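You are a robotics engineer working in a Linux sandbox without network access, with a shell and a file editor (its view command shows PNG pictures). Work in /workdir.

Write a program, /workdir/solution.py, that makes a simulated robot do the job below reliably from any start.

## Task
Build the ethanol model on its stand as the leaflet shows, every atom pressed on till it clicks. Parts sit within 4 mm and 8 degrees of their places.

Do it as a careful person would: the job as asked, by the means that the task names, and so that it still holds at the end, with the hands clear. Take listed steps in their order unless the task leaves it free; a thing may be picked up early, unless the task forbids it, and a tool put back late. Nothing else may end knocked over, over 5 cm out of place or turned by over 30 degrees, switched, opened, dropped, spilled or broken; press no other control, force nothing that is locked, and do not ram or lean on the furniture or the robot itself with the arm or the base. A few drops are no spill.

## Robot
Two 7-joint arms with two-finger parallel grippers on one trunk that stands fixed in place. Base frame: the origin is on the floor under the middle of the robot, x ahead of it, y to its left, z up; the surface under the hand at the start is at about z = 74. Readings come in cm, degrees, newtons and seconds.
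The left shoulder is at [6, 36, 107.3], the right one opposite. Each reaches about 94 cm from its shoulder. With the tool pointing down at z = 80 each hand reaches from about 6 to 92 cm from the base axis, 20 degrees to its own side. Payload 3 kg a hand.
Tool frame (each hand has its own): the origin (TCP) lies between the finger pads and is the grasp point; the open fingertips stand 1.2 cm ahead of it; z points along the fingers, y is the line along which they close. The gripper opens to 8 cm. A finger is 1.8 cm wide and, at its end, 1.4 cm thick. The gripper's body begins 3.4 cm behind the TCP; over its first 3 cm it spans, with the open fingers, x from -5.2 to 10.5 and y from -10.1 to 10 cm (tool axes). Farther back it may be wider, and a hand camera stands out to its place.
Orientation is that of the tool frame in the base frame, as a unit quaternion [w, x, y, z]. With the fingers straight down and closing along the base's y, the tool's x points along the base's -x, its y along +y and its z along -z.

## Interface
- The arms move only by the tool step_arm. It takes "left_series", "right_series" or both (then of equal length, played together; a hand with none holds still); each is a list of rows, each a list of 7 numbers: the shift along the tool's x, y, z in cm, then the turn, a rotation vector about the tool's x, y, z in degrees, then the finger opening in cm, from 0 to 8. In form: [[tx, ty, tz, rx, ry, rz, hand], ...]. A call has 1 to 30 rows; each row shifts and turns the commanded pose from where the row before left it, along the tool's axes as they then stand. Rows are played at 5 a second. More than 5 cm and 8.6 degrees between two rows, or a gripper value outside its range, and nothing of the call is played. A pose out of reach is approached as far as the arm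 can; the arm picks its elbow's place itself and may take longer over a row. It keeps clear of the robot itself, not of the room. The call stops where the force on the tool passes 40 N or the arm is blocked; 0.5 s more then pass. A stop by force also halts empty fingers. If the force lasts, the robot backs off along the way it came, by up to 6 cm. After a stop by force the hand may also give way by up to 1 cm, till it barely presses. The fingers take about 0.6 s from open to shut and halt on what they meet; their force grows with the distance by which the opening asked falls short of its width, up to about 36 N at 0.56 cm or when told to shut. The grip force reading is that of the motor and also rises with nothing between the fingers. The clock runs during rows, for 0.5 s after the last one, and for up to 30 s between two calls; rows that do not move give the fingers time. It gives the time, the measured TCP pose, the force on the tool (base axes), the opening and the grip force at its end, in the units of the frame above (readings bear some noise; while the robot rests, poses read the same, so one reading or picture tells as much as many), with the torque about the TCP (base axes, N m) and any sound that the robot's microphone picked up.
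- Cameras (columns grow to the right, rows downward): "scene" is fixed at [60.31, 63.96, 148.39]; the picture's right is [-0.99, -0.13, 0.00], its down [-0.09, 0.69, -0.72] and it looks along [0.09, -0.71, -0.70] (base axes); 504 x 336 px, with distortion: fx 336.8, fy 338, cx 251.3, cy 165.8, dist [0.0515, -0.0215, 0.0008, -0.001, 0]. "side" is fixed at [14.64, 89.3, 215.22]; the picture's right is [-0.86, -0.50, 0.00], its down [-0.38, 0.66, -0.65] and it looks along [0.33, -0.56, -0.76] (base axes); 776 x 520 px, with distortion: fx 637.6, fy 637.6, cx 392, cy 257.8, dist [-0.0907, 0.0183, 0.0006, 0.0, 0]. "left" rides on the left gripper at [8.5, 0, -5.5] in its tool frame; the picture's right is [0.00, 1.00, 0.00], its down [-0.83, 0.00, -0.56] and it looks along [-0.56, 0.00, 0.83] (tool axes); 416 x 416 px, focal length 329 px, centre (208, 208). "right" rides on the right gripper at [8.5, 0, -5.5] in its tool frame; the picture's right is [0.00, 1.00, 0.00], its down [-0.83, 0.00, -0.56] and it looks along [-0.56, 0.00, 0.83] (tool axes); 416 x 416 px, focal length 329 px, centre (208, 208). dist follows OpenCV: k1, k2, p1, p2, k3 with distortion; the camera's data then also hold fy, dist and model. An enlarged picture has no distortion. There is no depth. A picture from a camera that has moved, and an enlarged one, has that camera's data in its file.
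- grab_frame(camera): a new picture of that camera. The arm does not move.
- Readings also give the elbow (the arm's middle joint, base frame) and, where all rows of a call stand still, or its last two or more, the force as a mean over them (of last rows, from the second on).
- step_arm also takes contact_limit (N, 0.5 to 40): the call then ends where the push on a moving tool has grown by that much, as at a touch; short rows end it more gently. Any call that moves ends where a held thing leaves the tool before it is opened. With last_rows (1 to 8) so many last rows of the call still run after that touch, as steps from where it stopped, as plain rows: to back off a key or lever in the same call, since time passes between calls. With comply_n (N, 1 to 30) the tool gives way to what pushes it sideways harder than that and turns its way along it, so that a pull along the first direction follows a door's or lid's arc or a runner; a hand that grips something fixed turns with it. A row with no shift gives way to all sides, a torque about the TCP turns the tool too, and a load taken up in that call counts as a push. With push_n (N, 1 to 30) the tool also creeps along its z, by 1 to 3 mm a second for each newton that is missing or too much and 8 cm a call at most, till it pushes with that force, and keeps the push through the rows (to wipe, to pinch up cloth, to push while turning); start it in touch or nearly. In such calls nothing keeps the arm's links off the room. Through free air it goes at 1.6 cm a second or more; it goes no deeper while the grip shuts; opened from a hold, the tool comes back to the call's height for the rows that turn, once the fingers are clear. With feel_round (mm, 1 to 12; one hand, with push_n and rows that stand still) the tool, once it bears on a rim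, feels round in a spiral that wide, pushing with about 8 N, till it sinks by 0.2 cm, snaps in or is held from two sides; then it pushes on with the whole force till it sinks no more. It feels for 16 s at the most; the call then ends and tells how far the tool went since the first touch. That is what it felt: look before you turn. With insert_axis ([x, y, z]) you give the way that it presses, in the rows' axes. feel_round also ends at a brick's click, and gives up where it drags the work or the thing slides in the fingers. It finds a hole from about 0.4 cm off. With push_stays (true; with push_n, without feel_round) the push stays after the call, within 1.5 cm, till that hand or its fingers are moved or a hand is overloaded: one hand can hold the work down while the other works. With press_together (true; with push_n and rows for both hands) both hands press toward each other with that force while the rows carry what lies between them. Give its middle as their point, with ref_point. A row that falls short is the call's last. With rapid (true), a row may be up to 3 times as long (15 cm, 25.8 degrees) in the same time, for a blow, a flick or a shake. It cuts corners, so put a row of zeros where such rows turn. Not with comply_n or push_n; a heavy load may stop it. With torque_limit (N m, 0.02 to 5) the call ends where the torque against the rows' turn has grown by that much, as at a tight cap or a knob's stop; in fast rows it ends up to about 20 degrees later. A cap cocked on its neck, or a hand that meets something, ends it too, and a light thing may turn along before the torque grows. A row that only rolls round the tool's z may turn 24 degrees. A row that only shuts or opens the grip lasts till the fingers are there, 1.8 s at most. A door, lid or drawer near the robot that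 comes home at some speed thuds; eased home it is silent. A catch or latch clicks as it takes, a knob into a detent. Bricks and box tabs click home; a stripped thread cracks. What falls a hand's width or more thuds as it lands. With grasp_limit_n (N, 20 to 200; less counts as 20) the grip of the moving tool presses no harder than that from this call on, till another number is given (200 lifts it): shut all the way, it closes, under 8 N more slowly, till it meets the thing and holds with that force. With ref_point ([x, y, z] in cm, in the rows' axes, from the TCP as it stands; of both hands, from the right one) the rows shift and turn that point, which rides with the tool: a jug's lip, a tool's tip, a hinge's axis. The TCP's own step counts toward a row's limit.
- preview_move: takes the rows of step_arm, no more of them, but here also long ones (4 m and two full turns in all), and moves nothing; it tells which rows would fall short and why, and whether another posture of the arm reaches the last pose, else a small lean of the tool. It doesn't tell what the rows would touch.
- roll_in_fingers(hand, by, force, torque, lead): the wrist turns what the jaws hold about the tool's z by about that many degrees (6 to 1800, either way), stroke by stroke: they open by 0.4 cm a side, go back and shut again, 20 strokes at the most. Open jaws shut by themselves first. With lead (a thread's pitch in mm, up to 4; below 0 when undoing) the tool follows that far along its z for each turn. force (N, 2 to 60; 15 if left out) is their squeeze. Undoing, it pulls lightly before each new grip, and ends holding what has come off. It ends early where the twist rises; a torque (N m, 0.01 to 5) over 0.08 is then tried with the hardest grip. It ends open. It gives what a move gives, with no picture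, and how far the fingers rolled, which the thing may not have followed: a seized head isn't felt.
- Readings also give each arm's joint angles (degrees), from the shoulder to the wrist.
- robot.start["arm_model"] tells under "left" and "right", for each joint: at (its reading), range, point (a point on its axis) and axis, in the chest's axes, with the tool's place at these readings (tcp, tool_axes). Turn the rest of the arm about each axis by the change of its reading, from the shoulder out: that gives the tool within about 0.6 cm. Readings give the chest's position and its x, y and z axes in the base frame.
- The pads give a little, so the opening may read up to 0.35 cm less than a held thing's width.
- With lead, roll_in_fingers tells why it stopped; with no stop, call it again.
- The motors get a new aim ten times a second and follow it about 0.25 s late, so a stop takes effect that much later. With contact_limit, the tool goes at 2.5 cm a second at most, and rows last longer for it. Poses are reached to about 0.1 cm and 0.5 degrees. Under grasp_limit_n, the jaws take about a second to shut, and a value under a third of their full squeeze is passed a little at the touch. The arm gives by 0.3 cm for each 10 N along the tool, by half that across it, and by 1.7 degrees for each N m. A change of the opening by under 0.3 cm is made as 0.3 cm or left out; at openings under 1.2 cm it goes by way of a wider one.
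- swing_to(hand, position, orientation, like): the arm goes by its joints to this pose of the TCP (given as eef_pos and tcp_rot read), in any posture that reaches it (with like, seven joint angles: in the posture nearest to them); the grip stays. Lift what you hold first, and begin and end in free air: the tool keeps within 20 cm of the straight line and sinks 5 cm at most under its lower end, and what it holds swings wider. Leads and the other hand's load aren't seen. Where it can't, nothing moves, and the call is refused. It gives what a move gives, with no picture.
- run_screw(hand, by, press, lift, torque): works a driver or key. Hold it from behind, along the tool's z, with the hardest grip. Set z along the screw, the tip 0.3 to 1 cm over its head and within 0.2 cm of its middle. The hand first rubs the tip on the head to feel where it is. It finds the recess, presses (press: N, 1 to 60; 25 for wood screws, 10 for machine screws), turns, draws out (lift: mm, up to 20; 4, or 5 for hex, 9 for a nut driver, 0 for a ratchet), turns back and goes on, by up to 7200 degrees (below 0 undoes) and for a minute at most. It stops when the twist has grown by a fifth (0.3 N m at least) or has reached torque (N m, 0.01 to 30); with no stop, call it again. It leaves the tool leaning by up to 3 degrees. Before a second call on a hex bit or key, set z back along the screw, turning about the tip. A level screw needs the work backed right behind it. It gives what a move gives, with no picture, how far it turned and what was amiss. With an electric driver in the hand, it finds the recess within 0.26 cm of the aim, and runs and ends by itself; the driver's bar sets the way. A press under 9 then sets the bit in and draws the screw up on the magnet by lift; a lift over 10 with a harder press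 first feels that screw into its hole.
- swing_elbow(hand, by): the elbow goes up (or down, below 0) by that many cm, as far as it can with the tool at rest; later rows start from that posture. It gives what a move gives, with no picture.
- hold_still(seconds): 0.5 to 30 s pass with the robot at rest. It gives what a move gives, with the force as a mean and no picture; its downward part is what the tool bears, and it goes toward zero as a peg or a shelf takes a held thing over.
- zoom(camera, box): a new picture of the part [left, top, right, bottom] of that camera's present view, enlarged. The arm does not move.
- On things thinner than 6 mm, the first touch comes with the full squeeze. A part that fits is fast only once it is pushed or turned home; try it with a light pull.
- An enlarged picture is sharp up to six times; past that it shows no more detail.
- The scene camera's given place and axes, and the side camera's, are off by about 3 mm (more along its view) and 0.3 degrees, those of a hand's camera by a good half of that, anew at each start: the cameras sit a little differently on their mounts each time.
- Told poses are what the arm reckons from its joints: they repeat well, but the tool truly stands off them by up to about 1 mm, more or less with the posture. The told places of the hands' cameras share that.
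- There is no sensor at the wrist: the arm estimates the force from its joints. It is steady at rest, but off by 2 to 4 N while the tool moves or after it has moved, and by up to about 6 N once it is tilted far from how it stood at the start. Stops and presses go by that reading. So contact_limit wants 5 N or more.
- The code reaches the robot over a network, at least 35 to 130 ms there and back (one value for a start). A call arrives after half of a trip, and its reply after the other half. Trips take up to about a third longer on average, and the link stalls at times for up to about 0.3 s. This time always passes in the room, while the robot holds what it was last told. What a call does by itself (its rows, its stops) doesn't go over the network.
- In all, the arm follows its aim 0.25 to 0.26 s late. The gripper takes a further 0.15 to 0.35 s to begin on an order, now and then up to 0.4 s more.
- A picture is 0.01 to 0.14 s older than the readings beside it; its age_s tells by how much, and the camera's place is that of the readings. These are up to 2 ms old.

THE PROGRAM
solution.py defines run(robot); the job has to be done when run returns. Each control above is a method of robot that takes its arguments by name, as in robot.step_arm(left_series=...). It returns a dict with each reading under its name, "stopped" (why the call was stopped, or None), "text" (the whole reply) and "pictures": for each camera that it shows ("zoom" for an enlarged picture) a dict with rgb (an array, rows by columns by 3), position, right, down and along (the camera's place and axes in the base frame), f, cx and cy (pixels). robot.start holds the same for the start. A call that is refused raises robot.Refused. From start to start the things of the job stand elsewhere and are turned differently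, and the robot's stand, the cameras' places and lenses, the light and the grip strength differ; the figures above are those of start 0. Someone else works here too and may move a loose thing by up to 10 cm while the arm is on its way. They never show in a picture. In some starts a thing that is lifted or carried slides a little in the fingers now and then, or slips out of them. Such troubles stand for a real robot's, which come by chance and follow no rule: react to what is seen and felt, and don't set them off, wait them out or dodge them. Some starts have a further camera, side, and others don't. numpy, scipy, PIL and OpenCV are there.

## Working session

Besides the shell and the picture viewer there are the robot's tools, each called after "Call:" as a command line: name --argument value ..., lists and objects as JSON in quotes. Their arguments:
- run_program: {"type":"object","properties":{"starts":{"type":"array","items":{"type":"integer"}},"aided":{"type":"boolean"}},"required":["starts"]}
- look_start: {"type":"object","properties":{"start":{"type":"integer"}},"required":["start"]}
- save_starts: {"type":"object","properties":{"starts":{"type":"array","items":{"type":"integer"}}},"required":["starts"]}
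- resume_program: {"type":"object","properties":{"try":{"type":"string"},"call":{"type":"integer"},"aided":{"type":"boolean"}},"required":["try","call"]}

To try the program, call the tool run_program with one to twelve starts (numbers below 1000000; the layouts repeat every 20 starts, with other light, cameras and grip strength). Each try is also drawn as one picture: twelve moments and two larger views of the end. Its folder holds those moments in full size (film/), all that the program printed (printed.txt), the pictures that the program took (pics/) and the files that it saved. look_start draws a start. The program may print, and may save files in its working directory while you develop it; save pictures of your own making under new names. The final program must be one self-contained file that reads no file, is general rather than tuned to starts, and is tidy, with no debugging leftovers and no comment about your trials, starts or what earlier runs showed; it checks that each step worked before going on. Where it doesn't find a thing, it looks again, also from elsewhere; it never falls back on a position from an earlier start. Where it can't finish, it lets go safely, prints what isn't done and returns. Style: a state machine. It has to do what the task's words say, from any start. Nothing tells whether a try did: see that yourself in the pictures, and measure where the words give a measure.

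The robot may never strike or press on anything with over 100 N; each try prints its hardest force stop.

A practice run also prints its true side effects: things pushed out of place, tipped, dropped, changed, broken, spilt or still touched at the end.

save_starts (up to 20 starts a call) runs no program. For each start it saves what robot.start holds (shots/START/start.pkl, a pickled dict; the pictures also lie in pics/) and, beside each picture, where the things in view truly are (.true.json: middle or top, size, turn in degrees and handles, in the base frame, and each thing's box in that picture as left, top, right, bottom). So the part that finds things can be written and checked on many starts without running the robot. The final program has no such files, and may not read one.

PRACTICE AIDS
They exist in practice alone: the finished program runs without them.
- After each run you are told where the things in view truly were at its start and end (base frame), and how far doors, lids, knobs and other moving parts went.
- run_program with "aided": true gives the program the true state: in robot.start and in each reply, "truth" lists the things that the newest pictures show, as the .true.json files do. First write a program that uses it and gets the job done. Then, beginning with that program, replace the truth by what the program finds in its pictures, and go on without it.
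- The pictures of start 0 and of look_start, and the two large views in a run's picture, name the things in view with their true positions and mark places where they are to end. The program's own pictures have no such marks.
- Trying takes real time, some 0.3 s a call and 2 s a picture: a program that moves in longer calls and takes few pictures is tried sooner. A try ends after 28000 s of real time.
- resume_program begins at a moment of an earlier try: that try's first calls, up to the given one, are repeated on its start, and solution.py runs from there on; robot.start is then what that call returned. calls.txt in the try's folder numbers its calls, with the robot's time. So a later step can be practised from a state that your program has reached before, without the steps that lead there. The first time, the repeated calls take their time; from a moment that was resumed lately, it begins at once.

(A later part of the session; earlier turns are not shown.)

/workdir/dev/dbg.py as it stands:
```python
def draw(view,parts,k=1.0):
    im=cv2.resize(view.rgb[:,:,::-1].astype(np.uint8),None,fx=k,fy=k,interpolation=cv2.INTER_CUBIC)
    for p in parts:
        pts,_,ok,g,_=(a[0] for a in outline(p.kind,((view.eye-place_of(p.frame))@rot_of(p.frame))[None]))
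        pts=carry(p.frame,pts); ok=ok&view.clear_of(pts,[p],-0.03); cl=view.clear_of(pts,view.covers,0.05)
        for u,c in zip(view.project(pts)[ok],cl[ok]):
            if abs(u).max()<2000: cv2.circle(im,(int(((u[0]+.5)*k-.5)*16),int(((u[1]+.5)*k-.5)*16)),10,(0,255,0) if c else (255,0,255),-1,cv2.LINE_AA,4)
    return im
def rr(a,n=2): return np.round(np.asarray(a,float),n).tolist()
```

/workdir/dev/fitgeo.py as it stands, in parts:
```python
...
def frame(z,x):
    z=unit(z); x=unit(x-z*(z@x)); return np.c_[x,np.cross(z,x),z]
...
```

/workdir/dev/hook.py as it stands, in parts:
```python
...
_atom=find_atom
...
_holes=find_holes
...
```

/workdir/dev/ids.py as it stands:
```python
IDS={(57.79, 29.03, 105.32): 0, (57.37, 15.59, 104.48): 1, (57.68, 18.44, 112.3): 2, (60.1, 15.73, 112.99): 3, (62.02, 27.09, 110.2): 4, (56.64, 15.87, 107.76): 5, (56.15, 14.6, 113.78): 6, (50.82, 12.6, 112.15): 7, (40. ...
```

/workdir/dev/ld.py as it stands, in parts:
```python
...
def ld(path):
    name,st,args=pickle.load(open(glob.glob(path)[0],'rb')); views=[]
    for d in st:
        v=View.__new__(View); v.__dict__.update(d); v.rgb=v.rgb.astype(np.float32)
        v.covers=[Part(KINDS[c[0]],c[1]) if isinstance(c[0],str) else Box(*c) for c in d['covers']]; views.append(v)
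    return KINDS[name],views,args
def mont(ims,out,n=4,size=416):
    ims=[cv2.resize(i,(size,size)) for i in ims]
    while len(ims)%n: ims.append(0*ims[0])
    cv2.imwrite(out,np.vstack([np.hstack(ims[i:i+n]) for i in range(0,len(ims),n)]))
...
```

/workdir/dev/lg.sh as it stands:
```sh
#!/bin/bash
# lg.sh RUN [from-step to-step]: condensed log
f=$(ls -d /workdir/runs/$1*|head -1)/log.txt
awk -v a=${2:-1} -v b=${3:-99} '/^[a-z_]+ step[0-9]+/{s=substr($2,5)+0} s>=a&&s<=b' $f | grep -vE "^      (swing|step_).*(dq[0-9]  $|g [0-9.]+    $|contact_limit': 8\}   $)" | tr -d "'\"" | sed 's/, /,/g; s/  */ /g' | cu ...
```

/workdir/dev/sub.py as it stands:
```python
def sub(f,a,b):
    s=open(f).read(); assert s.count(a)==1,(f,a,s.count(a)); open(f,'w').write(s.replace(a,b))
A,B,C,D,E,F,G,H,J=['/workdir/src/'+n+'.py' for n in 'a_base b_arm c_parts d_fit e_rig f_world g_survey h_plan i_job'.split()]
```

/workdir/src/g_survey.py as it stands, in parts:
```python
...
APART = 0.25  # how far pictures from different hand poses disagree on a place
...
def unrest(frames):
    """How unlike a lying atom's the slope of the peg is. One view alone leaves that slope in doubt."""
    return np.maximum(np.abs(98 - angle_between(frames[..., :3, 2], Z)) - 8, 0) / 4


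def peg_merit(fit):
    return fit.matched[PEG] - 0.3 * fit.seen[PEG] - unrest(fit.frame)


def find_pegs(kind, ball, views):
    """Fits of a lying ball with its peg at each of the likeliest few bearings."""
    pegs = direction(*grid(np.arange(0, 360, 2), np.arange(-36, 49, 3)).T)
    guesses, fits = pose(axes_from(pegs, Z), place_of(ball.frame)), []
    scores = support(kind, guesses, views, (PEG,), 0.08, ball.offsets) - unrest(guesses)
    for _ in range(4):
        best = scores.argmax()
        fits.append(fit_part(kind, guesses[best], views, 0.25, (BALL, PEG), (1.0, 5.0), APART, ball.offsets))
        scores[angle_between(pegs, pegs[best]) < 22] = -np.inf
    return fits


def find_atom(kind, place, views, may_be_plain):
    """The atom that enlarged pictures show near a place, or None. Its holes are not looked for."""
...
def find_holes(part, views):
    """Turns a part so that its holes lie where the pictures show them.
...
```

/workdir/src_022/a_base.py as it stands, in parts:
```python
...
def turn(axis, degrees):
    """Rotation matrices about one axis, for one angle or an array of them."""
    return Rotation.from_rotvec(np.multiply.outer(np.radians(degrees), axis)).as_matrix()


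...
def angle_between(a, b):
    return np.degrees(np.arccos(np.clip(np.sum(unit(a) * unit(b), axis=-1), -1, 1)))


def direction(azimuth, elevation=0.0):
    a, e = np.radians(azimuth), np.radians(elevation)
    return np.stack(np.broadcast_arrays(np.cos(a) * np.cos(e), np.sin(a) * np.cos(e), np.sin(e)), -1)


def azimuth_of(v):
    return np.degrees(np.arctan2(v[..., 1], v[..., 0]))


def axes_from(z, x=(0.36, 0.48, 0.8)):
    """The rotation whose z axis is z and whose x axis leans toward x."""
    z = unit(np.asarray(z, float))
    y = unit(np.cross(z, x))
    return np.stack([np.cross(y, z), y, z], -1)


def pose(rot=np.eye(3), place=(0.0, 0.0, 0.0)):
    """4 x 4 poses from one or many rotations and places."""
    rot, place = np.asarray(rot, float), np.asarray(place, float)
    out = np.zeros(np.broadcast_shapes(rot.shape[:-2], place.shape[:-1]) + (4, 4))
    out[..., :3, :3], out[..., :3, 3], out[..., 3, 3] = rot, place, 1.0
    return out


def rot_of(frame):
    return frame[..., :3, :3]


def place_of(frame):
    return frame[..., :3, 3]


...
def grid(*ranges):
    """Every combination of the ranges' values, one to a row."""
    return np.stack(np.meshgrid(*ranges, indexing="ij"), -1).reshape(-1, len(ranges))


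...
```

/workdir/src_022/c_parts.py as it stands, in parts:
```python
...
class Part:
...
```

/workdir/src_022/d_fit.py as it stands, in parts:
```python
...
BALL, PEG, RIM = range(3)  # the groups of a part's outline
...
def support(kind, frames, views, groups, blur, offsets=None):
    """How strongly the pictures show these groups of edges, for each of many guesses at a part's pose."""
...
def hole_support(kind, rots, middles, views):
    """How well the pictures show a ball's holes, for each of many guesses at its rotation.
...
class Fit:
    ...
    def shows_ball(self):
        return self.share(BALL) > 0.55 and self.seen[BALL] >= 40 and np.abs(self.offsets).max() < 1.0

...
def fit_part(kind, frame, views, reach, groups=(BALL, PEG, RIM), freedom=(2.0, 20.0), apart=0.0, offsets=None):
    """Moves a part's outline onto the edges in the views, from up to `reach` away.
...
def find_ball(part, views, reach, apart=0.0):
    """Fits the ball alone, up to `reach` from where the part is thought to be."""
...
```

```bash
cd /workdir; cat dev/t_all.py; cat dev/ld.py; cat dev/hook.py; cat dev/sh.py; cat mk.sh; W=170 dev/lg.sh 022_start39 5 5 | head -60
```

```text
# re-run find_holes / find_atom on saved pictures; print where the result differs from the log
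exec(open('/workdir/dev/ld.py').read())
import re
what=sys.argv[1]; n=0
for run in sys.argv[2:]:
 for log in sorted(glob.glob(f'/workdir/runs/{run}*/log.txt')):
  done=set()
  for l in open(log):
    m=re.match(r'\s+holes#(\d+) (\w+) x (\[.*?\]) z (\[.*?\]) doubt (\d+)',l)
    if m and what=='holes' and m[2]!='pla':
        k,vs,(fr,)=ld(log[:-7]+f'f{int(m[1]):03d}_holes.pkl'); key=(k.name,len(vs),tuple(np.round(place_of(fr)/3)))
        if key in done: continue
        done.add(key); f,d=find_holes(Part(k,fr),vs); n+=1; x,z=np.array(eval(m[3])),np.array(eval(m[4]))
        dz,dx=angle_between(f[:3,2],z),angle_between(f[:3,0],x)
        if dz>5 or (dx>6 and not int(m[5])) or (len(d)>0)!=(int(m[5])>0): print(log[14:25],m[1],m[2],len(vs),'z',rr(f[:3,2]),'was',z,'dx',int(dx),'doubt',len(d),'was',m[5],flush=True)
    m=re.match(r"\s+atom#(\d+) .*\('(\w+)', \[.*?\], ([-\d.]+), ([-\d.]+)\)",l)
    if m and what=='atom':
        k,vs,(fr,)=ld(log[:-7]+f'f{int(m[1]):03d}_atom.pkl'); key=(k.name,tuple(np.round(place_of(fr)/3)))
        if key in done: continue
        done.add(key); black=k in(PLAIN,PEGGED); p=find_atom(PEGGED if black else k,place_of(fr),vs,black); n+=1
        z=direction(float(m[3]),float(m[4]))
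        if p is None or p.kind is not k or angle_between(p.frame[:3,2],z)>7: print(log[14:25],m[1],m[2],len(vs),p and (p.kind.name[:3],rr(azimuth_of(p.frame[:3,2]),0),rr(90-angle_between(p.frame[:3,2],Z),0)),'was',m[3],m[4],flush=True)
print(what,n,'checked')
import sys,glob,pickle
exec(''.join(open(f).read() for f in sorted(glob.glob('/workdir/src/[a-z]_*.py'))))
exec(open('/workdir/dev/dbg.py').read())
KINDS={k.name:k for k in (HYDROGEN,OXYGEN,PEGGED,PLAIN,POST,FOOT,LABEL)}
def ld(path):
    name,st,args=pickle.load(open(glob.glob(path)[0],'rb')); views=[]
    for d in st:
        v=View.__new__(View); v.__dict__.update(d); v.rgb=v.rgb.astype(np.float32)
        v.covers=[Part(KINDS[c[0]],c[1]) if isinstance(c[0],str) else Box(*c) for c in d['covers']]; views.append(v)
    return KINDS[name],views,args
def mont(ims,out,n=4,size=416):
    ims=[cv2.resize(i,(size,size)) for i in ims]
    while len(ims)%n: ims.append(0*ims[0])
    cv2.imwrite(out,np.vstack([np.hstack(ims[i:i+n]) for i in range(0,len(ims),n)]))
def bright(v): return (255*(v.rgb[:,:,::-1]/255)**0.55).astype(np.uint8)
class Fake:
    class Refused(Exception): pass
    def __init__(s,start): s.start=start; s.r=dict(start); s.swings=0
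    def swing_to(s,hand,position,orientation,like):
        s.swings+=1; s.r=dict(s.r); s.r[hand+'_eef_pos']=position; s.r[hand+'_tcp_rot']=orientation; s.r[hand+'_joint angles']=like; s.r['stopped']=None; return s.r
    def step_arm(s,**k):
        for h in HANDS:
            if h+'_series' in k: s.r[h+'_width']=k[h+'_series'][-1][6]
        return s.r
def state(path):
    d=pickle.load(open(glob.glob(path)[0],'rb')); R=Fake(d['start']); J=Job(R); W=J.world; P=lambda p:p and Part(KINDS[p[0]],p[1])
    R.r=J.rig.reading=d['reading']; W.stand,W.leaflet=d['stand'],d['leaflet']; W.boards=[Box(*b) for b in d['boards']]
    W.built=[P(p) for p in d['built']]; W.loose=[P(p) for p in d['loose']]; J.held,J.part,J.base,J.hand=P(d['held']),P(d['part']),P(d['base']),d['hand']
    J.visit=d['visit'] and Visit(**d['visit']); return J

# ======== development logging
import pickle,time,traceback
LOG=open('log.txt','w'); CNT=[0]; JOB=[None]
def L(*a): print(*a,file=LOG,flush=True)
def extra(r): return [l[:160] for l in r['text'].split('\n') if not l.startswith(('left','right','chest','clock','head'))]
def dH(h):
    p=h[:3,2]; return f'pos{rr(h[:3,3])} pitch{np.degrees(np.arctan2(p[0],p[2])):.1f} slant{np.degrees(np.arcsin(p[1])):.1f} roll{azimuth_of((axes_from(p,X).T@h[:3,0])):.1f}'
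_call=Rig.call
def call(s,control,**a):
    h=a.get('hand') or ('left' if 'left_series' in a else 'right'); t0=s.tool(h)
    try: r=_call(s,control,**a)
    except Refusal: L('      REFUSED',control,rr(s.joints(h),0),rr(a.get('like',0),0)); raise
    o={k:v for k,v in a.items() if k in('push_n','feel_round','contact_limit')}
    d='' if control!='swing_to' else f' dq{np.abs(s.joints(h)-a["like"]).max():.0f}'
    if 'push_n' in a: d='turn'+str(rr(turn_vector(rot_of(s.tool(h))@rot_of(t0).T),1))
    L(f'      {control[:5]} {h[0]} t{r["clock"]:.0f}',rr(r[h+'_eef_pos']),'F',rr(r[h+'_wrist_force'],0),'w',r[h+'_width'],'g',round(r[h+'_finger_force']),o or '',d,r['stopped'] or '',[e for e in extra(r) if e.strip()] or '')
    return r
Rig.call=call
def snap(tag,kind,views,fit,args):
    CNT[0]+=1
    offs=fit.offsets if fit is not None else [np.zeros(3)]*len(views)
    fr=fit.frame if fit is not None else args[0]
    cv2.imwrite(f'f{CNT[0]:03d}_{tag}.jpg',np.hstack([cv2.resize(draw(v,[Part(kind,shifted(fr,o))]),(416,416)) for v,o in zip(views,offs)]))
    st=[{**v.__dict__,'rgb':v.rgb.astype(np.uint8),'covers':[(c.kind.name,c.frame) if isinstance(c,Part) else (c.frame,c.low,c.high) for c in v.covers]} for v in views]
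    pickle.dump((kind.name,st,args),open(f'f{CNT[0]:03d}_{tag}.pkl','wb'))
    return CNT[0]
def sh(f): return '' if f is None else f'{f.matched.astype(int).tolist()}/{f.seen.astype(int).tolist()}'
_again=find_again
def find_again(part,views,*a,**k):
    f=_again(part,views,*a,**k); n=snap('again',part.kind,views,f,(part.frame,a,k))
    L(f'    again#{n}',part.kind.name[:3],None if f is None else (rr(place_of(f.frame)),'d',rr(place_of(f.frame)-place_of(part.frame)),'turn',rr(turn_vector(rot_of(part.frame).T@rot_of(f.frame)),1)),sh(f)); return f
_atom=find_atom
def find_atom(kind,place,views,may_be_plain):
    p=_atom(kind,place,views,may_be_plain); f=p and LAST[0][3]; n=snap('atom',p.kind if p else kind,views,f,(pose(place=place),))
    L(f'    atom#{n}',kind.name[:3],rr(place,1),p and (p.kind.name[:3],rr(place_of(p.frame),1),rr(azimuth_of(p.frame[:3,2]),0),rr(np.degrees(np.arcsin(p.frame[2,2])),0)),sh(f)); return p
_holes=find_holes
def find_holes(part,views):
    fr,d=_holes(part,views); f=LAST[0][3]; n=snap('holes',part.kind,views,f,(part.frame,))
    L(f'    holes#{n}',part.kind.name[:3],'x',rr(fr[:3,0]),'z',rr(fr[:3,2]),'doubt',len(d),sh(f)); return fr,d
_fit=fit_part; LAST=[None]
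def fit_part(kind,frame,views,*a,**k):
    f=_fit(kind,frame,views,*a,**k); LAST[0]=(kind,frame,views,f); return f
_mb=Job.measure_base
def measure_base(s):
    try: _mb(s)
    finally:
        kind,fr,views,f=LAST[0]; n=snap('base',kind,views,f,(fr,))
        L(f'    base#{n}',rr(place_of(f.frame)),'d',rr(place_of(f.frame)-place_of(fr)),'turn',rr(turn_vector(rot_of(f.frame)@rot_of(fr).T),1),sh(f))
Job.measure_base=measure_base
_mh=Job.sight_held
def sight_held(s): r=_mh(s); L('    held',dH(s.held.frame)); return r
Job.sight_held=sight_held
def dump(s):
    CNT[0]+=1; W=s.world; P=lambda p:p and (p.kind.name,p.frame)
    pickle.dump(dict(stand=W.stand,leaflet=W.leaflet,boards=[(b.frame,b.low,b.high) for b in W.boards],built=[P(p) for p in W.built],loose=[P(p) for p in W.loose],held=P(s.held),part=P(s.part),base=P(s.base),hand=s.hand,
      reading={k:v for k,v in s.rig.reading.items() if k!='pictures'},start={k:v for k,v in s.rig.robot.start.items() if k!='pictures'},visit=s.visit and s.visit.__dict__),open(f'f{CNT[0]:03d}_state.pkl','wb')); L('   state#',CNT[0])
def wrap(name):
    f=getattr(Job,name)
    def g(s):
        L(f'{name} step{len(s.world.built)+1} t{s.rig.reading["clock"]:.0f} real{time.time()-T0:.0f}')
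        try: r=f(s)
        except Trouble as e: L('  TROUBLE',e); dump(s); raise
        if name=='choose': L('    plan',s.hand,rr(s.visit.cost,1),dH(inverse(s.visit.tool)@s.part.frame),rr(s.visit.posture,0))
        if name in('bring','lay_down'): L('    visit',rr(s.visit.cost,1),rr(s.visit.posture,0))
        if name=='begin': L('    cam',{h:rr(v) for h,v in s.rig.camera_error.items()},rr(place_of(s.world.stand)),rr(azimuth_of(s.world.stand[:3,0])))
        if name=='align': L('    seat',rr(place_of(s.seat())),'in',rr(s.goal()[:3,2]))
        if name=='release' and STOP and len(s.world.built)>=STOP: return None
        return r
    setattr(Job,name,g)
for n_ in 'begin survey choose fetch bring lay_down align press release finish recover give_up'.split(): wrap(n_)
T0=time.time()
def run(robot):
    try: Job(robot).run()
    except Exception: L(traceback.format_exc()); print(traceback.format_exc()[-600:])
    print('real',round(time.time()-T0))

# sh.py RUN/N ... : montage of refits
exec(open('/workdir/dev/ld.py').read())
ims=[]
for f in sys.argv[1:]:
    run,n=f.split('/'); path=glob.glob(f'/workdir/runs/{run}/f{int(n):03d}_*.pkl')[0]
    if 'again' not in path:
        im=cv2.imread(path[:-3]+'jpg'); ims+=[im[:,i:i+416] for i in range(0,im.shape[1],416)]; continue
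    kind,views,(frame,a,k)=ld(path)
    _f=fit_part; last=[]
    def fit_part(*a,_f=_f,**k): r=_f(*a,**k); last.append(r); return r
    r=find_again(Part(kind,frame),views,*a,**k); fit_part=_f
    print(f,r is not None,[(x.matched.astype(int).tolist(),x.seen.astype(int).tolist(),rr(turn_vector(rot_of(frame).T@rot_of(x.frame)),0)) for x in last])
    v=views[-1]; v.rgb=255*(v.rgb/255)**.7; ims.append(draw(v,[Part(kind,(r or last[-1]).frame)]))
mont(ims,'/tmp/m.png',min(4,len(ims)),380)
#!/bin/bash
# mk.sh final | mk.sh faults | mk.sh [STOP after n atoms]
cd /workdir
if [ "$1" = final ]; then cat src/[a-z]_*.py > solution.py
elif [ "$1" = faults ]; then (cat src/[a-z]_*.py dev/dbg.py dev/hook.py dev/ids.py dev/faults.py; echo "STOP=${2:-0}") > solution.py
else (cat src/[a-z]_*.py dev/dbg.py dev/hook.py; echo "STOP=${1:-0}") > solution.py; fi
python3 -m py_compile solution.py && wc -l solution.py
survey step5 t264 real581
choose step5 t274 real598
 holes#37 peg x [-0.1,0.72,-0.69] z [-0.96,-0.26,-0.13] doubt 12 [184,18,60]/[213,45,60]
 holes#38 peg x [0.13,-0.4,0.91] z [-0.98,-0.18,0.07] doubt 249 [286,29,1]/[332,116,90]
 holes#39 peg x [0.16,-0.9,0.42] z [-0.98,-0.18,-0.01] doubt 162 [388,28,3]/[452,117,90]
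 holes#40 peg x [0.16,-0.86,0.48] z [-0.98,-0.19,-0.0] doubt 36 [482,33,6]/[572,137,120]
 plan right 6.3 pos[-0.0,0.0,0.35] pitch60.0 slant30.0 roll10.9 [3.0,61.0,1.0,57.0,10.0,89.0,-46.0]
fetch step5 t327 real719
 again#41 peg None 
 again#42 peg None 
 TROUBLE the pegged carbon is no longer where it was
 state# 43
recover step5 t343 real735
survey step5 t346 real738
 atom#44 oxy [63.9,-26.4,77.0] (oxy,[63.9,-26.4,77.1],-28.0,1.0) [231,108,0]/[240,116,0]
 atom#45 peg [70.9,-27.4,77.0] (peg,[71.0,-27.1,77.0],-1.0,-29.0) [208,61,0]/[240,72,0]
 atom#46 hyd [55.6,25.6,76.4] (hyd,[55.3,25.4,76.4],8.0,1.0) [120,64,0]/[120,66,0]
 atom#47 hyd [64.6,26.9,76.4] (hyd,[64.4,26.7,76.5],8.0,1.0) [120,62,0]/[120,62,0]
 atom#48 hyd [65.6,20.6,76.4] (hyd,[65.2,20.6,76.6],8.0,0.0) [120,62,0]/[120,62,0]
choose step5 t357 real771
 holes#49 peg x [-0.12,0.72,-0.68] z [-0.96,-0.27,-0.12] doubt 12 [188,14,60]/[215,48,60]
 holes#50 peg x [0.15,-0.41,0.9] z [-0.98,-0.19,0.07] doubt 207 [289,31,3]/[332,116,90]
 holes#51 peg x [0.14,-0.89,0.43] z [-0.99,-0.16,0.01] doubt 63 [388,24,0]/[453,119,90]
 plan right 8.4 pos[-0.0,0.0,0.35] pitch80.0 slant40.0 roll4.7 [11.0,42.0,0.0,92.0,-14.0,55.0,-28.0]
fetch step5 t398 real859
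 again#52 peg None 
 again#53 peg None 
 TROUBLE the pegged carbon is no longer where it was
 state# 54
recover step5 t414 real874
survey step5 t417 real877
 atom#55 oxy [63.9,-26.4,77.0] (oxy,[63.8,-26.4,77.2],-28.0,1.0) [231,110,0]/[240,116,0]
 atom#56 peg [70.9,-27.6,77.0] (peg,[71.0,-27.1,77.1],-1.0,-28.0) [212,44,0]/[240,72,0]
 atom#57 hyd [55.6,25.4,76.4] (hyd,[55.3,25.4,76.4],8.0,1.0) [120,66,0]/[120,66,0]
 atom#58 hyd [65.6,20.6,76.4] (hyd,[65.3,20.5,76.5],8.0,0.0) [120,62,0]/[120,62,0]
 atom#59 hyd [64.9,26.9,76.4] (hyd,[64.4,26.7,76.5],8.0,0.0) [120,61,0]/[120,62,0]
choose step5 t426 real911
 holes#60 peg x [-0.11,0.72,-0.69] z [-0.96,-0.26,-0.13] doubt 12 [195,14,59]/[213,46,60]
 holes#61 peg x [0.16,-0.46,0.87] z [-0.98,-0.19,0.08] doubt 153 [293,31,3]/[333,118,90]
 holes#62 peg x [0.13,-0.86,0.49] z [-0.99,-0.15,-0.02] doubt 108 [390,27,8]/[452,97,90]
 holes#63 peg x [0.15,-0.86,0.48] z [-0.98,-0.18,-0.01] doubt 18 [498,33,9]/[573,125,120]
 plan right 9.2 pos[0.0,-0.0,0.35] pitch80.0 slant10.0 roll-15.4 [7.0,42.0,1.0,92.0,-2.0,55.0,-11.0]
fetch step5 t482 real1020
 again#64 peg None 
 again#65 peg None 
 TROUBLE the pegged carbon is no longer where it was
 state# 66
recover step5 t497 real1034
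survey step5 t500 real1037
 atom#67 oxy [63.9,-26.4,77.0] (oxy,[63.9,-26.4,77.1],-28.0,1.0) [229,110,0]/[240,118,0]
 atom#68 peg [71.1,-27.4,77.0] (peg,[71.0,-27.0,77.0],-1.0,-28.0) [205,63,0]/[240,72,0]
 atom#69 hyd [65.6,20.6,76.4] (hyd,[65.2,20.6,76.5],8.0,0.0) [120,62,0]/[120,62,0]
 atom#70 hyd [55.6,25.6,76.4] (hyd,[55.3,25.4,76.4],8.0,1.0) [120,66,0]/[120,66,0]
 atom#71 hyd [64.6,26.9,76.4] (hyd,[64.4,26.7,76.5],8.0,0.0) [120,61,0]/[120,62,0]
choose step5 t509 real1066
 holes#72 peg x [-0.12,0.72,-0.69] z [-0.95,-0.27,-0.12] doubt 6 [183,17,60]/[213,47,60]
 holes#73 peg x [0.12,-0.24,0.96] z [-0.98,-0.18,0.07] doubt 237 [291,31,16]/[334,117,90]
 holes#74 peg x [0.15,-0.87,0.46] z [-0.98,-0.18,-0.02] doubt 57 [379,34,7]/[453,110,90]
 holes#75 peg x [0.15,-0.88,0.45] z [-0.98,-0.18,-0.01] doubt 18 [478,49,10]/[574,136,120]
 plan right 9.2 pos[0.0,0.0,0.35] pitch-90.0 slant10.0 roll20.0 [6.0,36.0,4.0,104.0,-15.0,40.0,-160.0]
```

```bash
cd /workdir; cat > /tmp/e.py <<'EOF'
exec(open('dev/sub.py').read())
sub(G,'''    """Fits of a lying ball with its peg at each of the likeliest few bearings."""
    pegs = direction(*grid(np.arange(0, 360, 2), np.arange(-36, 49, 3)).T)
    guesses, fits = pose(axes_from(pegs, Z), place_of(ball.frame)), []
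    scores = support(kind, guesses, views, (PEG,), 0.08, ball.offsets) - unrest(guesses)
    for _ in range(4):
        best = scores.argmax()
        fits.append(fit_part(kind, guesses[best], views, 0.25, (BALL, PEG), (1.0, 5.0), APART, ball.offsets))
        scores[angle_between(pegs, pegs[best]) < 22] = -np.inf
    return fits
''','''    """Fits of a lying ball with its peg where it was thought to be, and at the likeliest few bearings."""
    pegs = direction(*grid(np.arange(0, 360, 2), np.arange(-36, 49, 3)).T)
    guesses, starts = pose(axes_from(pegs, Z), place_of(ball.frame)), [ball.frame]
    scores = support(kind, guesses, views, (PEG,), 0.08, ball.offsets) - unrest(guesses)
    for _ in range(3):
        starts.append(guesses[scores.argmax()])
        scores[angle_between(pegs, starts[-1][:3, 2]) < 22] = -np.inf
    return [fit_part(kind, start, views, 0.25, (BALL, PEG), (1.0, 5.0), APART, ball.offsets) for start in starts]
''')
EOF
python3 /tmp/e.py
cat > /tmp/t39.py <<'EOF'
exec(open('/workdir/dev/ld.py').read())
ims=[]
prior=None
for run,ns,z0 in (('022_start39',(37,38,39,40,88),direction(-1,-29)),):
  for n in ns:
    k,vs,(fr,)=ld(f'/workdir/runs/{run}/f{n:03d}_holes.pkl')
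    fr=pose(axes_from(z0,Z),place_of(fr))
    part=Part(k,fr); ball=find_ball(part,vs,1.2,APART); spins=turn(Z,np.arange(0,360,1.5))
    print(n,len(vs),[(rr(azimuth_of(f.frame[:3,2]),0),rr(90-angle_between(f.frame[:3,2],Z),0),rr(peg_merit(f),0),rr(hole_support(k,rot_of(f.frame)@spins,place_of(f.frame)+f.offsets,vs).max(),0)) for f in find_pegs(k,ball,vs)])
    f,d=find_holes(part,vs); print('   ->',rr(f[:3,2]),rr(f[:3,0]),len(d))
    if n==40:
        for v in vs: v.rgb=255*(v.rgb/255)**.7; ims.append(draw(v,[Part(k,f)]))
mont(ims,'/tmp/m.png',3,400)
EOF
OMP_NUM_THREADS=1 python3 /tmp/t39.py
```

```text
37 2 [(-2.0, -29.0, 34.0, 36.0), (-165.0, -6.0, 7.0, 35.0), (175.0, 13.0, -9.0, -1.0), (4.0, -27.0, 10.0, 15.0)]
   -> [0.88, -0.02, -0.48] [-0.13, -0.97, -0.19] 12
38 3 [(-1.0, -28.0, 51.0, 44.0), (-170.0, 4.0, -7.0, -10.0), (168.0, -7.0, -4.0, -7.0), (173.0, 18.0, -16.0, -6.0)]
   -> [0.88, -0.02, -0.48] [-0.13, -0.97, -0.19] 0
39 4 [(-1.0, -28.0, 64.0, 59.0), (-170.0, -0.0, -9.0, -15.0), (167.0, -6.0, -12.0, -15.0), (176.0, 18.0, -20.0, -13.0)]
   -> [0.88, -0.02, -0.48] [-0.13, -0.97, -0.2] 0
40 5 [(-1.0, -28.0, 76.0, 74.0), (-170.0, -0.0, -13.0, -17.0), (175.0, -16.0, -12.0, 23.0), (94.0, 21.0, -27.0, -5.0)]
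   -> [0.88, -0.02, -0.48] [-0.13, -0.97, -0.2] 0
88 6 [(-1.0, -28.0, 84.0, 88.0), (-170.0, -1.0, -10.0, -17.0), (174.0, -16.0, -21.0, 33.0), (96.0, 21.0, -25.0, -1.0)]
   -> [0.88, -0.02, -0.48] [-0.13, -0.97, -0.2] 0
```

View /tmp/m.png

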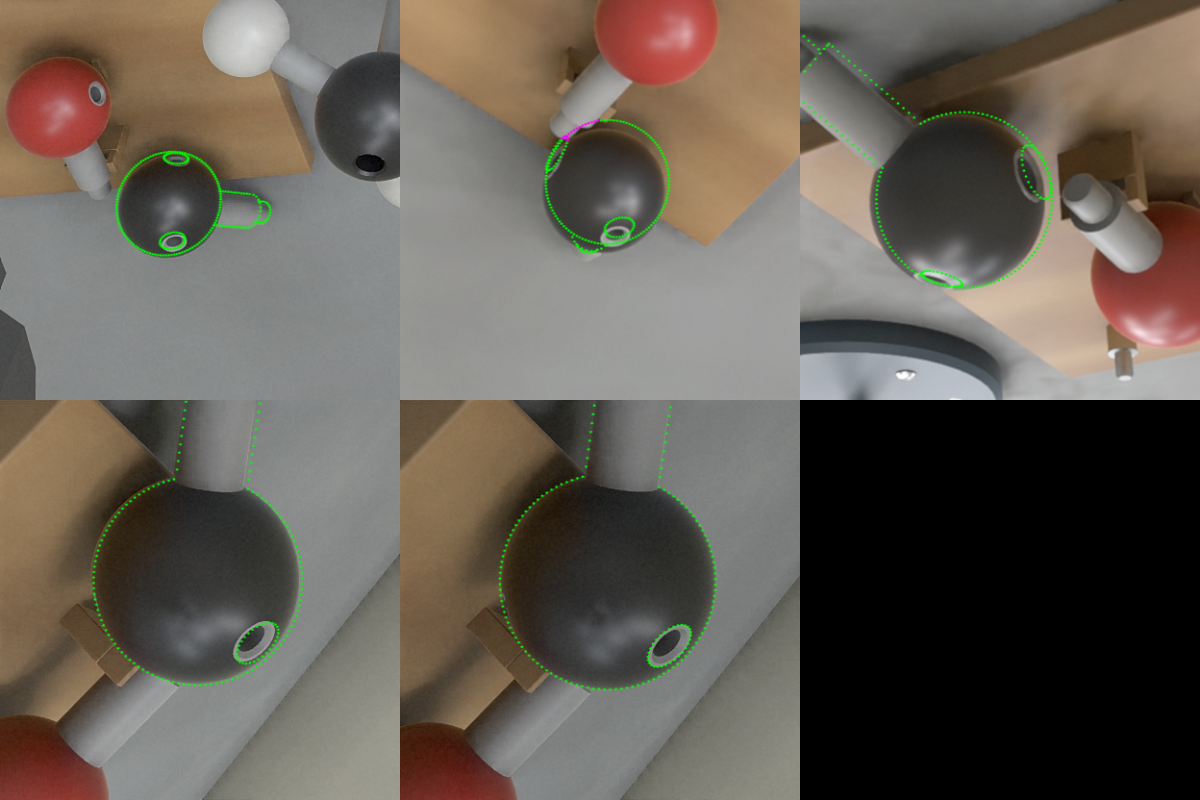

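```bash
cd /workdir; cat src/a_base.py; (OMP_NUM_THREADS=1 timeout 560 python3 dev/t_all.py holes 015 020 022_start3[58] 022_start4 > /tmp/h.txt 2>&1 &); OMP_NUM_THREADS=1 timeout 560 python3 dev/t_all.py atom 022 > /tmp/a.txt 2>&1; cat /tmp/h.txt /tmp/a.txt
```

```text
"""Builds the ball-and-stick ethanol model on its stand, in the order of the leaflet.

Each atom is found with the hand cameras, gripped by its ball, measured again in the fingers,
lined up with its hole, pressed home till it clicks and checked. Lengths are cm, angles degrees.
"""
from contextlib import suppress
from dataclasses import dataclass

import cv2
import numpy as np
from scipy.sparse.csgraph import dijkstra
from scipy.spatial.transform import Rotation

X, Y, Z = np.eye(3)
HANDS = ("left", "right")


# ---------------------------------------------------------------- geometry

def unit(v):
    return v / np.linalg.norm(v, axis=-1, keepdims=True)


def turn(axis, degrees):
    """Rotation matrices about one axis, for one angle or an array of them."""
    return Rotation.from_rotvec(np.multiply.outer(np.radians(degrees), axis)).as_matrix()


def turn_vector(rot):
    """Rotation vectors, in degrees, of one or many rotation matrices."""
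    return Rotation.from_matrix(rot).as_rotvec(degrees=True)


def angle_between(a, b):
    return np.degrees(np.arccos(np.clip(np.sum(unit(a) * unit(b), axis=-1), -1, 1)))


def direction(azimuth, elevation=0.0):
    a, e = np.radians(azimuth), np.radians(elevation)
    return np.stack(np.broadcast_arrays(np.cos(a) * np.cos(e), np.sin(a) * np.cos(e), np.sin(e)), -1)


def azimuth_of(v):
    return np.degrees(np.arctan2(v[..., 1], v[..., 0]))


def axes_from(z, x=(0.36, 0.48, 0.8)):
    """The rotation whose z axis is z and whose x axis leans toward x."""
    z = unit(np.asarray(z, float))
    y = unit(np.cross(z, x))
    return np.stack([np.cross(y, z), y, z], -1)


def pose(rot=np.eye(3), place=(0.0, 0.0, 0.0)):
    """4 x 4 poses from one or many rotations and places."""
    rot, place = np.asarray(rot, float), np.asarray(place, float)
    out = np.zeros(np.broadcast_shapes(rot.shape[:-2], place.shape[:-1]) + (4, 4))
    out[..., :3, :3], out[..., :3, 3], out[..., 3, 3] = rot, place, 1.0
    return out


def rot_of(frame):
    return frame[..., :3, :3]


def place_of(frame):
    return frame[..., :3, 3]


def inverse(frame):
    back = np.swapaxes(rot_of(frame), -1, -2)
    return pose(back, -(back @ place_of(frame)[..., None])[..., 0])


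def turn_between(a, b):
    return np.linalg.norm(turn_vector(rot_of(a).T @ rot_of(b)), axis=-1)


def span_between(a, b):
    return np.linalg.norm(place_of(a) - place_of(b), axis=-1)


def carry(frame, points):
    """Points (n, 3) given in one or many frames, in the frames' parent."""
    return points @ np.swapaxes(rot_of(frame), -1, -2) + place_of(frame)[..., None, :]


def shifted(frame, by):
    return pose(rot_of(frame), place_of(frame) + by)


def grid(*ranges):
    """Every combination of the ranges' values, one to a row."""
    return np.stack(np.meshgrid(*ranges, indexing="ij"), -1).reshape(-1, len(ranges))


def steps_to(reach, step):
    return np.arange(-round(reach / step), round(reach / step) + 1) * step


def level_poses(xs, ys, yaws):
    x, y, yaw = grid(xs, ys, yaws).T
    return pose(turn(Z, yaw), np.c_[x, y, 0 * x])


def box_distance(points, low, high):
    """Signed distance of points from an axis-parallel box."""
    out = np.maximum(low - points, points - high)
    return np.linalg.norm(np.maximum(out, 0), axis=-1) + np.minimum(out.max(-1), 0)
015_start34 44 peg 2 z [-0.83, 0.47, -0.29] was [-0.74  0.55  0.39] dx 166 doubt 24 was 264
015_start34 45 peg 3 z [-0.83, 0.47, -0.29] was [-0.81  0.55  0.19] dx 130 doubt 24 was 93
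015_start34 46 peg 4 z [-0.83, 0.47, -0.29] was [-0.84  0.54  0.04] dx 132 doubt 0 was 33
020_start24 38 peg 1 z [-0.92, 0.27, -0.3] was [-0.94  0.29 -0.2 ] dx 0 doubt 24 was 72
020_start27 57 oxy 1 z [-0.56, 0.78, -0.3] was [-0.58  0.79 -0.17] dx 6 doubt 0 was 159
022_start44 45 peg 2 ('pla', -180.0, -90.0) was -124.0 -16.0
022_start47 56 oxy 1 ('oxy', 138.0, -22.0) was 138.0 -8.0
atom 127 checked
```

```bash
cd /workdir; cat > /tmp/t44.py <<'EOF'
exec(open('/workdir/dev/ld.py').read())
ims=[]
for run,n in (('022_start44',45),('022_start47',56)):
    k,vs,(fr,)=ld(f'/workdir/runs/{run}/f{n:03d}_atom.pkl')
    ball=find_ball(Part(k,pose(axes_from(-Z),place_of(fr))),vs,2.2,APART)
    fs=find_pegs(k,ball,vs)
    print(n,len(vs),ball.shows_ball(),[(rr(azimuth_of(f.frame[:3,2]),0),rr(90-angle_between(f.frame[:3,2],Z),0),rr(peg_merit(f),0),f.matched[1],f.seen[1]) for f in fs])
    p=find_atom(k,place_of(fr),vs,False); print(rr(p.frame[:3,2]))
    for v in vs: v.rgb=255*(v.rgb/255)**.7; ims.append(draw(v,[p]))
mont(ims,'/tmp/m.png',3,400)
EOF
OMP_NUM_THREADS=1 python3 /tmp/t44.py; grep -n "atom#45" runs/022_start44/log.txt; grep -A8 "atom#56" runs/022_start47/log.txt | cut -c1-150; cat /tmp/h.txt
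```

```text
45 2 True [(157.0, -89.0, -27.0, np.float64(8.0), np.float64(56.0)), (-124.0, -16.0, 9.0, np.float64(14.0), np.float64(18.0)), (-134.0, 13.0, 2.0, np.float64(15.0), np.float64(31.0)), (-143.0, 31.0, -2.0, np.float64(12.0), np.float64(22.0))]
[-0.54, -0.8, -0.27]
56 1 True [(-70.0, -90.0, -21.0, np.float64(2.0), np.float64(14.0)), (138.0, -8.0, 42.0, np.float64(61.0), np.float64(63.0)), (138.0, -22.0, 45.0, np.float64(67.0), np.float64(68.0)), (139.0, 19.0, 24.0, np.float64(48.0), np.float64(63.0))]
[-0.69, 0.63, -0.37]
238:    atom#45 peg [39.4, -34.8, 77.0] ('peg', [40.1, -37.7, 76.1], -124.0, -16.0) [52, 14, 0]/[64, 18, 0]
    atom#56 oxy [39.9, -41.9, 77.0] ('oxy', [40.3, -42.0, 76.0], 138.0, -8.0) [98, 61, 0]/[107, 63, 0]
choose step6 t451 real952
    holes#57 oxy x [-0.67, -0.73, 0.08] z [-0.73, 0.66, -0.16] doubt 164 [100, 62, 0]/[107, 65, 0]
      swing l t458 [38.09, 37.21, 147.72] F [-1.0, 0.0, -1.0] w 7.94 g 0   dq0  
      swing r t460 [37.82, -40.55, 147.98] F [0.0, 0.0, -1.0] w 8.01 g 0   dq1  
      swing r t463 [56.85, -41.42, 118.57] F [0.0, -1.0, 1.0] w 8.01 g 0   dq4  
      swing r t466 [53.21, -37.28, 84.6] F [2.0, 0.0, 1.0] w 8.01 g 0   dq1  
    holes#58 oxy x [-0.26, 0.17, 0.95] z [-0.7, 0.64, -0.31] doubt 0 [216, 117, 30]/[228, 126, 30]
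      swing r t471 [56.8, -41.61, 118.49] F [0.0, 1.0, -0.0] w 8.01 g 0   dq4  
015_start34 44 peg 2 z [-0.83, 0.47, -0.29] was [-0.74  0.55  0.39] dx 166 doubt 24 was 264
015_start34 45 peg 3 z [-0.83, 0.47, -0.29] was [-0.81  0.55  0.19] dx 130 doubt 24 was 93
015_start34 46 peg 4 z [-0.83, 0.47, -0.29] was [-0.84  0.54  0.04] dx 132 doubt 0 was 33
020_start24 38 peg 1 z [-0.92, 0.27, -0.3] was [-0.94  0.29 -0.2 ] dx 0 doubt 24 was 72
020_start27 57 oxy 1 z [-0.56, 0.78, -0.3] was [-0.58  0.79 -0.17] dx 6 doubt 0 was 159
020_start35 55 oxy 1 z [0.55, -0.78, -0.3] was [ 0.05 -0.84  0.54] dx 145 doubt 23 was 175
```

View /tmp/m.png

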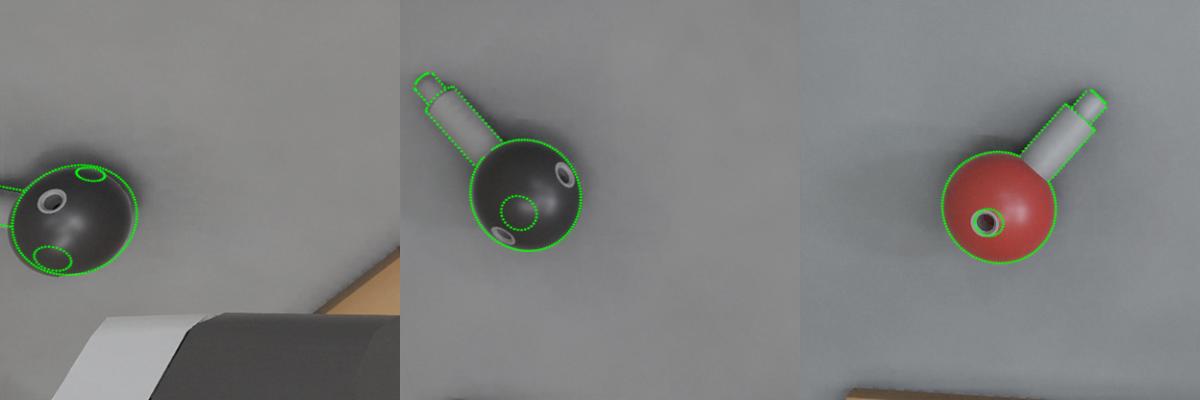

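```bash
cd /workdir; sleep 100; cat /tmp/h.txt | tail -n +7; ./mk.sh 0; rm -rf src_023; cp -r src src_023
```

```text
020_start35 56 oxy 2 z [0.55, -0.78, -0.29] was [ 0.06 -0.85  0.53] dx 144 doubt 0 was 120
020_start35 57 oxy 3 z [0.55, -0.78, -0.3] was [ 0.03 -0.83  0.55] dx 158 doubt 0 was 82
020_start35 58 oxy 4 z [0.55, -0.78, -0.3] was [ 0.06 -0.85  0.53] dx 79 doubt 0 was 72
020_start35 59 oxy 5 z [0.55, -0.78, -0.3] was [ 0.06 -0.85  0.53] dx 79 doubt 0 was 66
022_start41 39 peg 1 z [0.51, -0.8, -0.3] was [ 0.56 -0.82 -0.11] dx 138 doubt 24 was 204
022_start46 48 peg 2 z [-0.99, -0.07, -0.12] was [-0.94 -0.04 -0.33] dx 2 doubt 24 was 39
1794 solution.py
```

Call:
run_program --starts '[39,57,59,49]'

```text
start 39: the program ran to its end; ended at 665 s after 379 calls; force stops 0; side effects: none; picture: runs/023_start39/film.png
truly, at the start (base frame, cm): plain carbon atom middle [59.5, -19.4, 78.0], turned -118.0 degrees; pegged carbon atom middle [72.3, -27.1, 76.2], turned -97.0 degrees; oxygen atom middle [65.2, -27.2, 77.0], turned -117.0 degrees; hydrogen atom middle [56.5, 25.5, 76.4], turned -82.0 degrees; hydrogen atom middle [57.4, 19.4, 76.4], turned -82.0 degrees; hydrogen atom middle [58.3, 13.2, 76.4], turned -82.0 degrees; hydrogen atom middle [65.6, 26.9, 76.4], turned -82.0 degrees; hydrogen atom middle [66.5, 20.7, 76.4], turned -82.0 degrees; hydrogen atom middle [67.4, 14.6, 76.4], turned -82.0 degrees; hydrogen atom board middle [62.0, 20.1, 75.2], turned -82.0 degrees; large atom board middle [62.4, -25.7, 75.5], turned -118.0 degrees; 20 g calibration weight middle [68.0, 50.0, 91.6], turned -90.0 degrees; safety spectacles middle [50.3, 55.9, 92.4], turned -100.0 degrees; weight tray middle [68.0, 52.0, 90.7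], turned -90.0 degrees; 50 g calibration weight middle [68.0, 53.2, 92.0], turned -90.0 degrees; 100 g calibration weight middle [68.0, 57.2, 92.3], turned -90.0 degrees
truly, at the end (base frame, cm): plain carbon atom middle [64.0, -7.9, 86.0], turned 151.0 degrees; pegged carbon atom middle [64.0, -7.9, 91.0], turned -90.0 degrees; oxygen atom middle [64.0, -12.4, 94.5], turned -89.0 degrees; hydrogen atom middle [60.8, -6.1, 94.1], turned -120.0 degrees; hydrogen atom middle [60.9, -9.8, 84.8], turned -59.0 degrees; hydrogen atom middle [67.2, -9.7, 84.8], turned 54.0 degrees; hydrogen atom middle [64.0, -14.0, 98.8], turned -161.0 degrees; hydrogen atom middle [67.1, -6.1, 94.1], turned 114.0 degrees; hydrogen atom middle [64.0, -4.3, 84.8], turned -172.0 degrees; safety spectacles middle [50.3, 55.9, 92.4], turned -100.0 degrees
truly, parts that move: lab balance side door slides from 0 (shut) to 108 (open) mm: 0 at the start, 0 to 0 on the way, 0 at the end; lab balance tare button slides from 0 (shut) to 2 (open) mm: -0 at the start, -0 to -0 on the way, -0 at the end
The ethanol model is built.
real 1024

start 57: the program ran to its end; ended at 723 s after 400 calls; force stops 0; side effects: none; picture: runs/023_start57/film.png
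truly, at the start (base frame, cm): plain carbon atom middle [63.7, -34.4, 78.0], turned -69.0 degrees; pegged carbon atom middle [70.2, -31.5, 76.6], turned -100.0 degrees; oxygen atom middle [73.3, -35.2, 77.0], turned -69.0 degrees; hydrogen atom middle [66.5, 16.3, 76.4], turned -102.0 degrees; hydrogen atom middle [65.1, 10.3, 76.4], turned -102.0 degrees; hydrogen atom middle [63.8, 4.2, 76.4], turned -102.0 degrees; hydrogen atom middle [75.4, 14.4, 76.4], turned -102.0 degrees; hydrogen atom middle [74.1, 8.3, 76.4], turned -102.0 degrees; hydrogen atom middle [72.8, 2.2, 76.4], turned -102.0 degrees; large atom board middle [70.3, -36.4, 75.5], turned -69.0 degrees; hydrogen atom board middle [69.7, 9.3, 75.2], turned -102.0 degrees; 20 g calibration weight middle [68.0, 50.0, 91.6], turned -90.0 degrees
truly, at the end (base frame, cm): plain carbon atom middle [64.0, -7.9, 86.0], turned 30.0 degrees; pegged carbon atom middle [64.0, -7.9, 91.0], turned -90.0 degrees; oxygen atom middle [64.0, -12.4, 94.5], turned -89.0 degrees; hydrogen atom middle [60.8, -6.1, 94.1], turned -121.0 degrees; hydrogen atom middle [60.8, -9.8, 84.8], turned -56.0 degrees; hydrogen atom middle [67.2, -9.7, 84.8], turned 53.0 degrees; hydrogen atom middle [63.9, -14.0, 98.8], turned -162.0 degrees; hydrogen atom middle [67.2, -6.1, 94.1], turned 113.0 degrees; hydrogen atom middle [64.0, -4.3, 84.8], turned -177.0 degrees; safety spectacles middle [50.3, 55.9, 92.4], turned -100.0 degrees
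truly, parts that move: lab balance side door slides from 0 (shut) to 108 (open) mm: 0 at the start, 0 to 0 on the way, 0 at the end; lab balance tare button slides from 0 (shut) to 2 (open) mm: -0 at the start, -0 to -0 on the way, -0 at the end
The ethanol model is built.
real 1108

start 59: the program ran to its end; ended at 687 s after 379 calls; force stops 0; side effects: none; picture: runs/023_start59/film.png
truly, at the start (base frame, cm): plain carbon atom middle [59.5, -19.4, 78.0], turned -118.0 degrees; pegged carbon atom middle [72.3, -27.1, 76.2], turned -97.0 degrees; oxygen atom middle [65.2, -27.2, 77.0], turned -117.0 degrees; hydrogen atom middle [56.5, 25.5, 76.4], turned -82.0 degrees; hydrogen atom middle [57.4, 19.4, 76.4], turned -82.0 degrees; hydrogen atom middle [58.3, 13.2, 76.4], turned -82.0 degrees; hydrogen atom middle [65.6, 26.9, 76.4], turned -82.0 degrees; hydrogen atom middle [66.5, 20.7, 76.4], turned -82.0 degrees; hydrogen atom middle [67.4, 14.6, 76.4], turned -82.0 degrees; large atom board middle [62.4, -25.7, 75.5], turned -118.0 degrees; hydrogen atom board middle [62.0, 20.1, 75.2], turned -82.0 degrees; 20 g calibration weight middle [68.0, 50.0, 91.6], turned -90.0 degrees; safety spectacles middle [50.3, 55.9, 92.4], turned -100.0 degrees; weight tray middle [68.0, 52.0, 90.7], turned -90.0 degrees; 50 g calibration weight middle [68.0, 53.2, 92.0], turned -90.0 degrees
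truly, at the end (base frame, cm): plain carbon atom middle [64.0, -7.9, 86.0], turned 150.0 degrees; pegged carbon atom middle [64.0, -7.9, 91.0], turned -90.0 degrees; oxygen atom middle [64.0, -12.4, 94.5], turned -89.0 degrees; hydrogen atom middle [60.8, -6.1, 94.1], turned -120.0 degrees; hydrogen atom middle [60.8, -9.8, 84.8], turned -60.0 degrees; hydrogen atom middle [67.2, -9.7, 84.8], turned 57.0 degrees; hydrogen atom middle [64.0, -14.0, 98.8], turned -161.0 degrees; hydrogen atom middle [67.1, -6.1, 94.1], turned 113.0 degrees; hydrogen atom middle [64.0, -4.3, 84.8], turned -179.0 degrees; safety spectacles middle [50.3, 55.9, 92.4], turned -100.0 degrees
truly, parts that move: lab balance side door slides from 0 (shut) to 108 (open) mm: 0 at the start, 0 to 0 on the way, 0 at the end; lab balance tare button slides from 0 (shut) to 2 (open) mm: -0 at the start, -0 to -0 on the way, -0 at the end
The ethanol model is built.
real 1059

start 49: the program ran to its end; ended at 636 s after 347 calls; force stops 0; side effects: none; picture: runs/023_start49/film.png
truly, at the start (base frame, cm): plain carbon atom middle [52.7, -35.9, 78.0], turned -112.0 degrees; pegged carbon atom middle [52.7, -22.2, 75.6], turned -17.0 degrees; oxygen atom middle [59.1, -43.1, 77.0], turned -112.0 degrees; hydrogen atom middle [46.2, 20.5, 76.4], turned -68.0 degrees; hydrogen atom middle [48.4, 14.7, 76.4], turned -68.0 degrees; hydrogen atom middle [50.7, 9.0, 76.4], turned -68.0 degrees; hydrogen atom middle [54.7, 23.9, 76.4], turned -68.0 degrees; hydrogen atom middle [57.0, 18.1, 76.4], turned -68.0 degrees; hydrogen atom middle [59.3, 12.3, 76.4], turned -68.0 degrees; lab balance side door middle [78.5, 39.8, 109.2], slid to 0.0 (shut 0.0, open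 10.8); lab balance tare button middle [66.7, 44.0, 96.1], slid to -0.0 (shut 0.0, open 0.2); hydrogen atom board middle [52.8, 16.4, 75.2], turned -68.0 degrees; 20 g calibration weight middle [53.0, 45.0, 91.6], turned -90.0 degrees; weight tray middle [53.0, 47.0, 90.7], turned -90.0 degrees; large atom board middle [56.2, -41.9, 75.5], turned -112.0 degrees; 50 g calibration weight middle [53.0, 48.2, 92.0], turned -90.0 degrees
truly, at the end (base frame, cm): plain carbon atom middle [49.0, -12.9, 86.0], turned -90.0 degrees; pegged carbon atom middle [49.0, -12.9, 91.0], turned -90.0 degrees; oxygen atom middle [49.0, -17.4, 94.5], turned -89.0 degrees; hydrogen atom middle [45.8, -11.1, 94.1], turned -116.0 degrees; hydrogen atom middle [45.8, -14.8, 84.8], turned -57.0 degrees; hydrogen atom middle [52.2, -14.7, 84.8], turned 63.0 degrees; hydrogen atom middle [49.0, -19.0, 98.8], turned -151.0 degrees; hydrogen atom middle [52.2, -11.1, 94.1], turned 117.0 degrees; hydrogen atom middle [49.0, -9.3, 84.8], turned 177.0 degrees; safety spectacles middle [35.3, 50.9, 92.4], turned -100.0 degrees; 20 g calibration weight middle [53.0, 45.0, 91.6], turned -90.0 degrees
truly, parts that move: lab balance side door slides from 0 (shut) to 108 (open) mm: 0 at the start, 0 to 0 on the way, 0 at the end; lab balance tare button slides from 0 (shut) to 2 (open) mm: -0 at the start, -0 to -0 on the way, -0 at the end
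The ethanol model is built.
real 999
```

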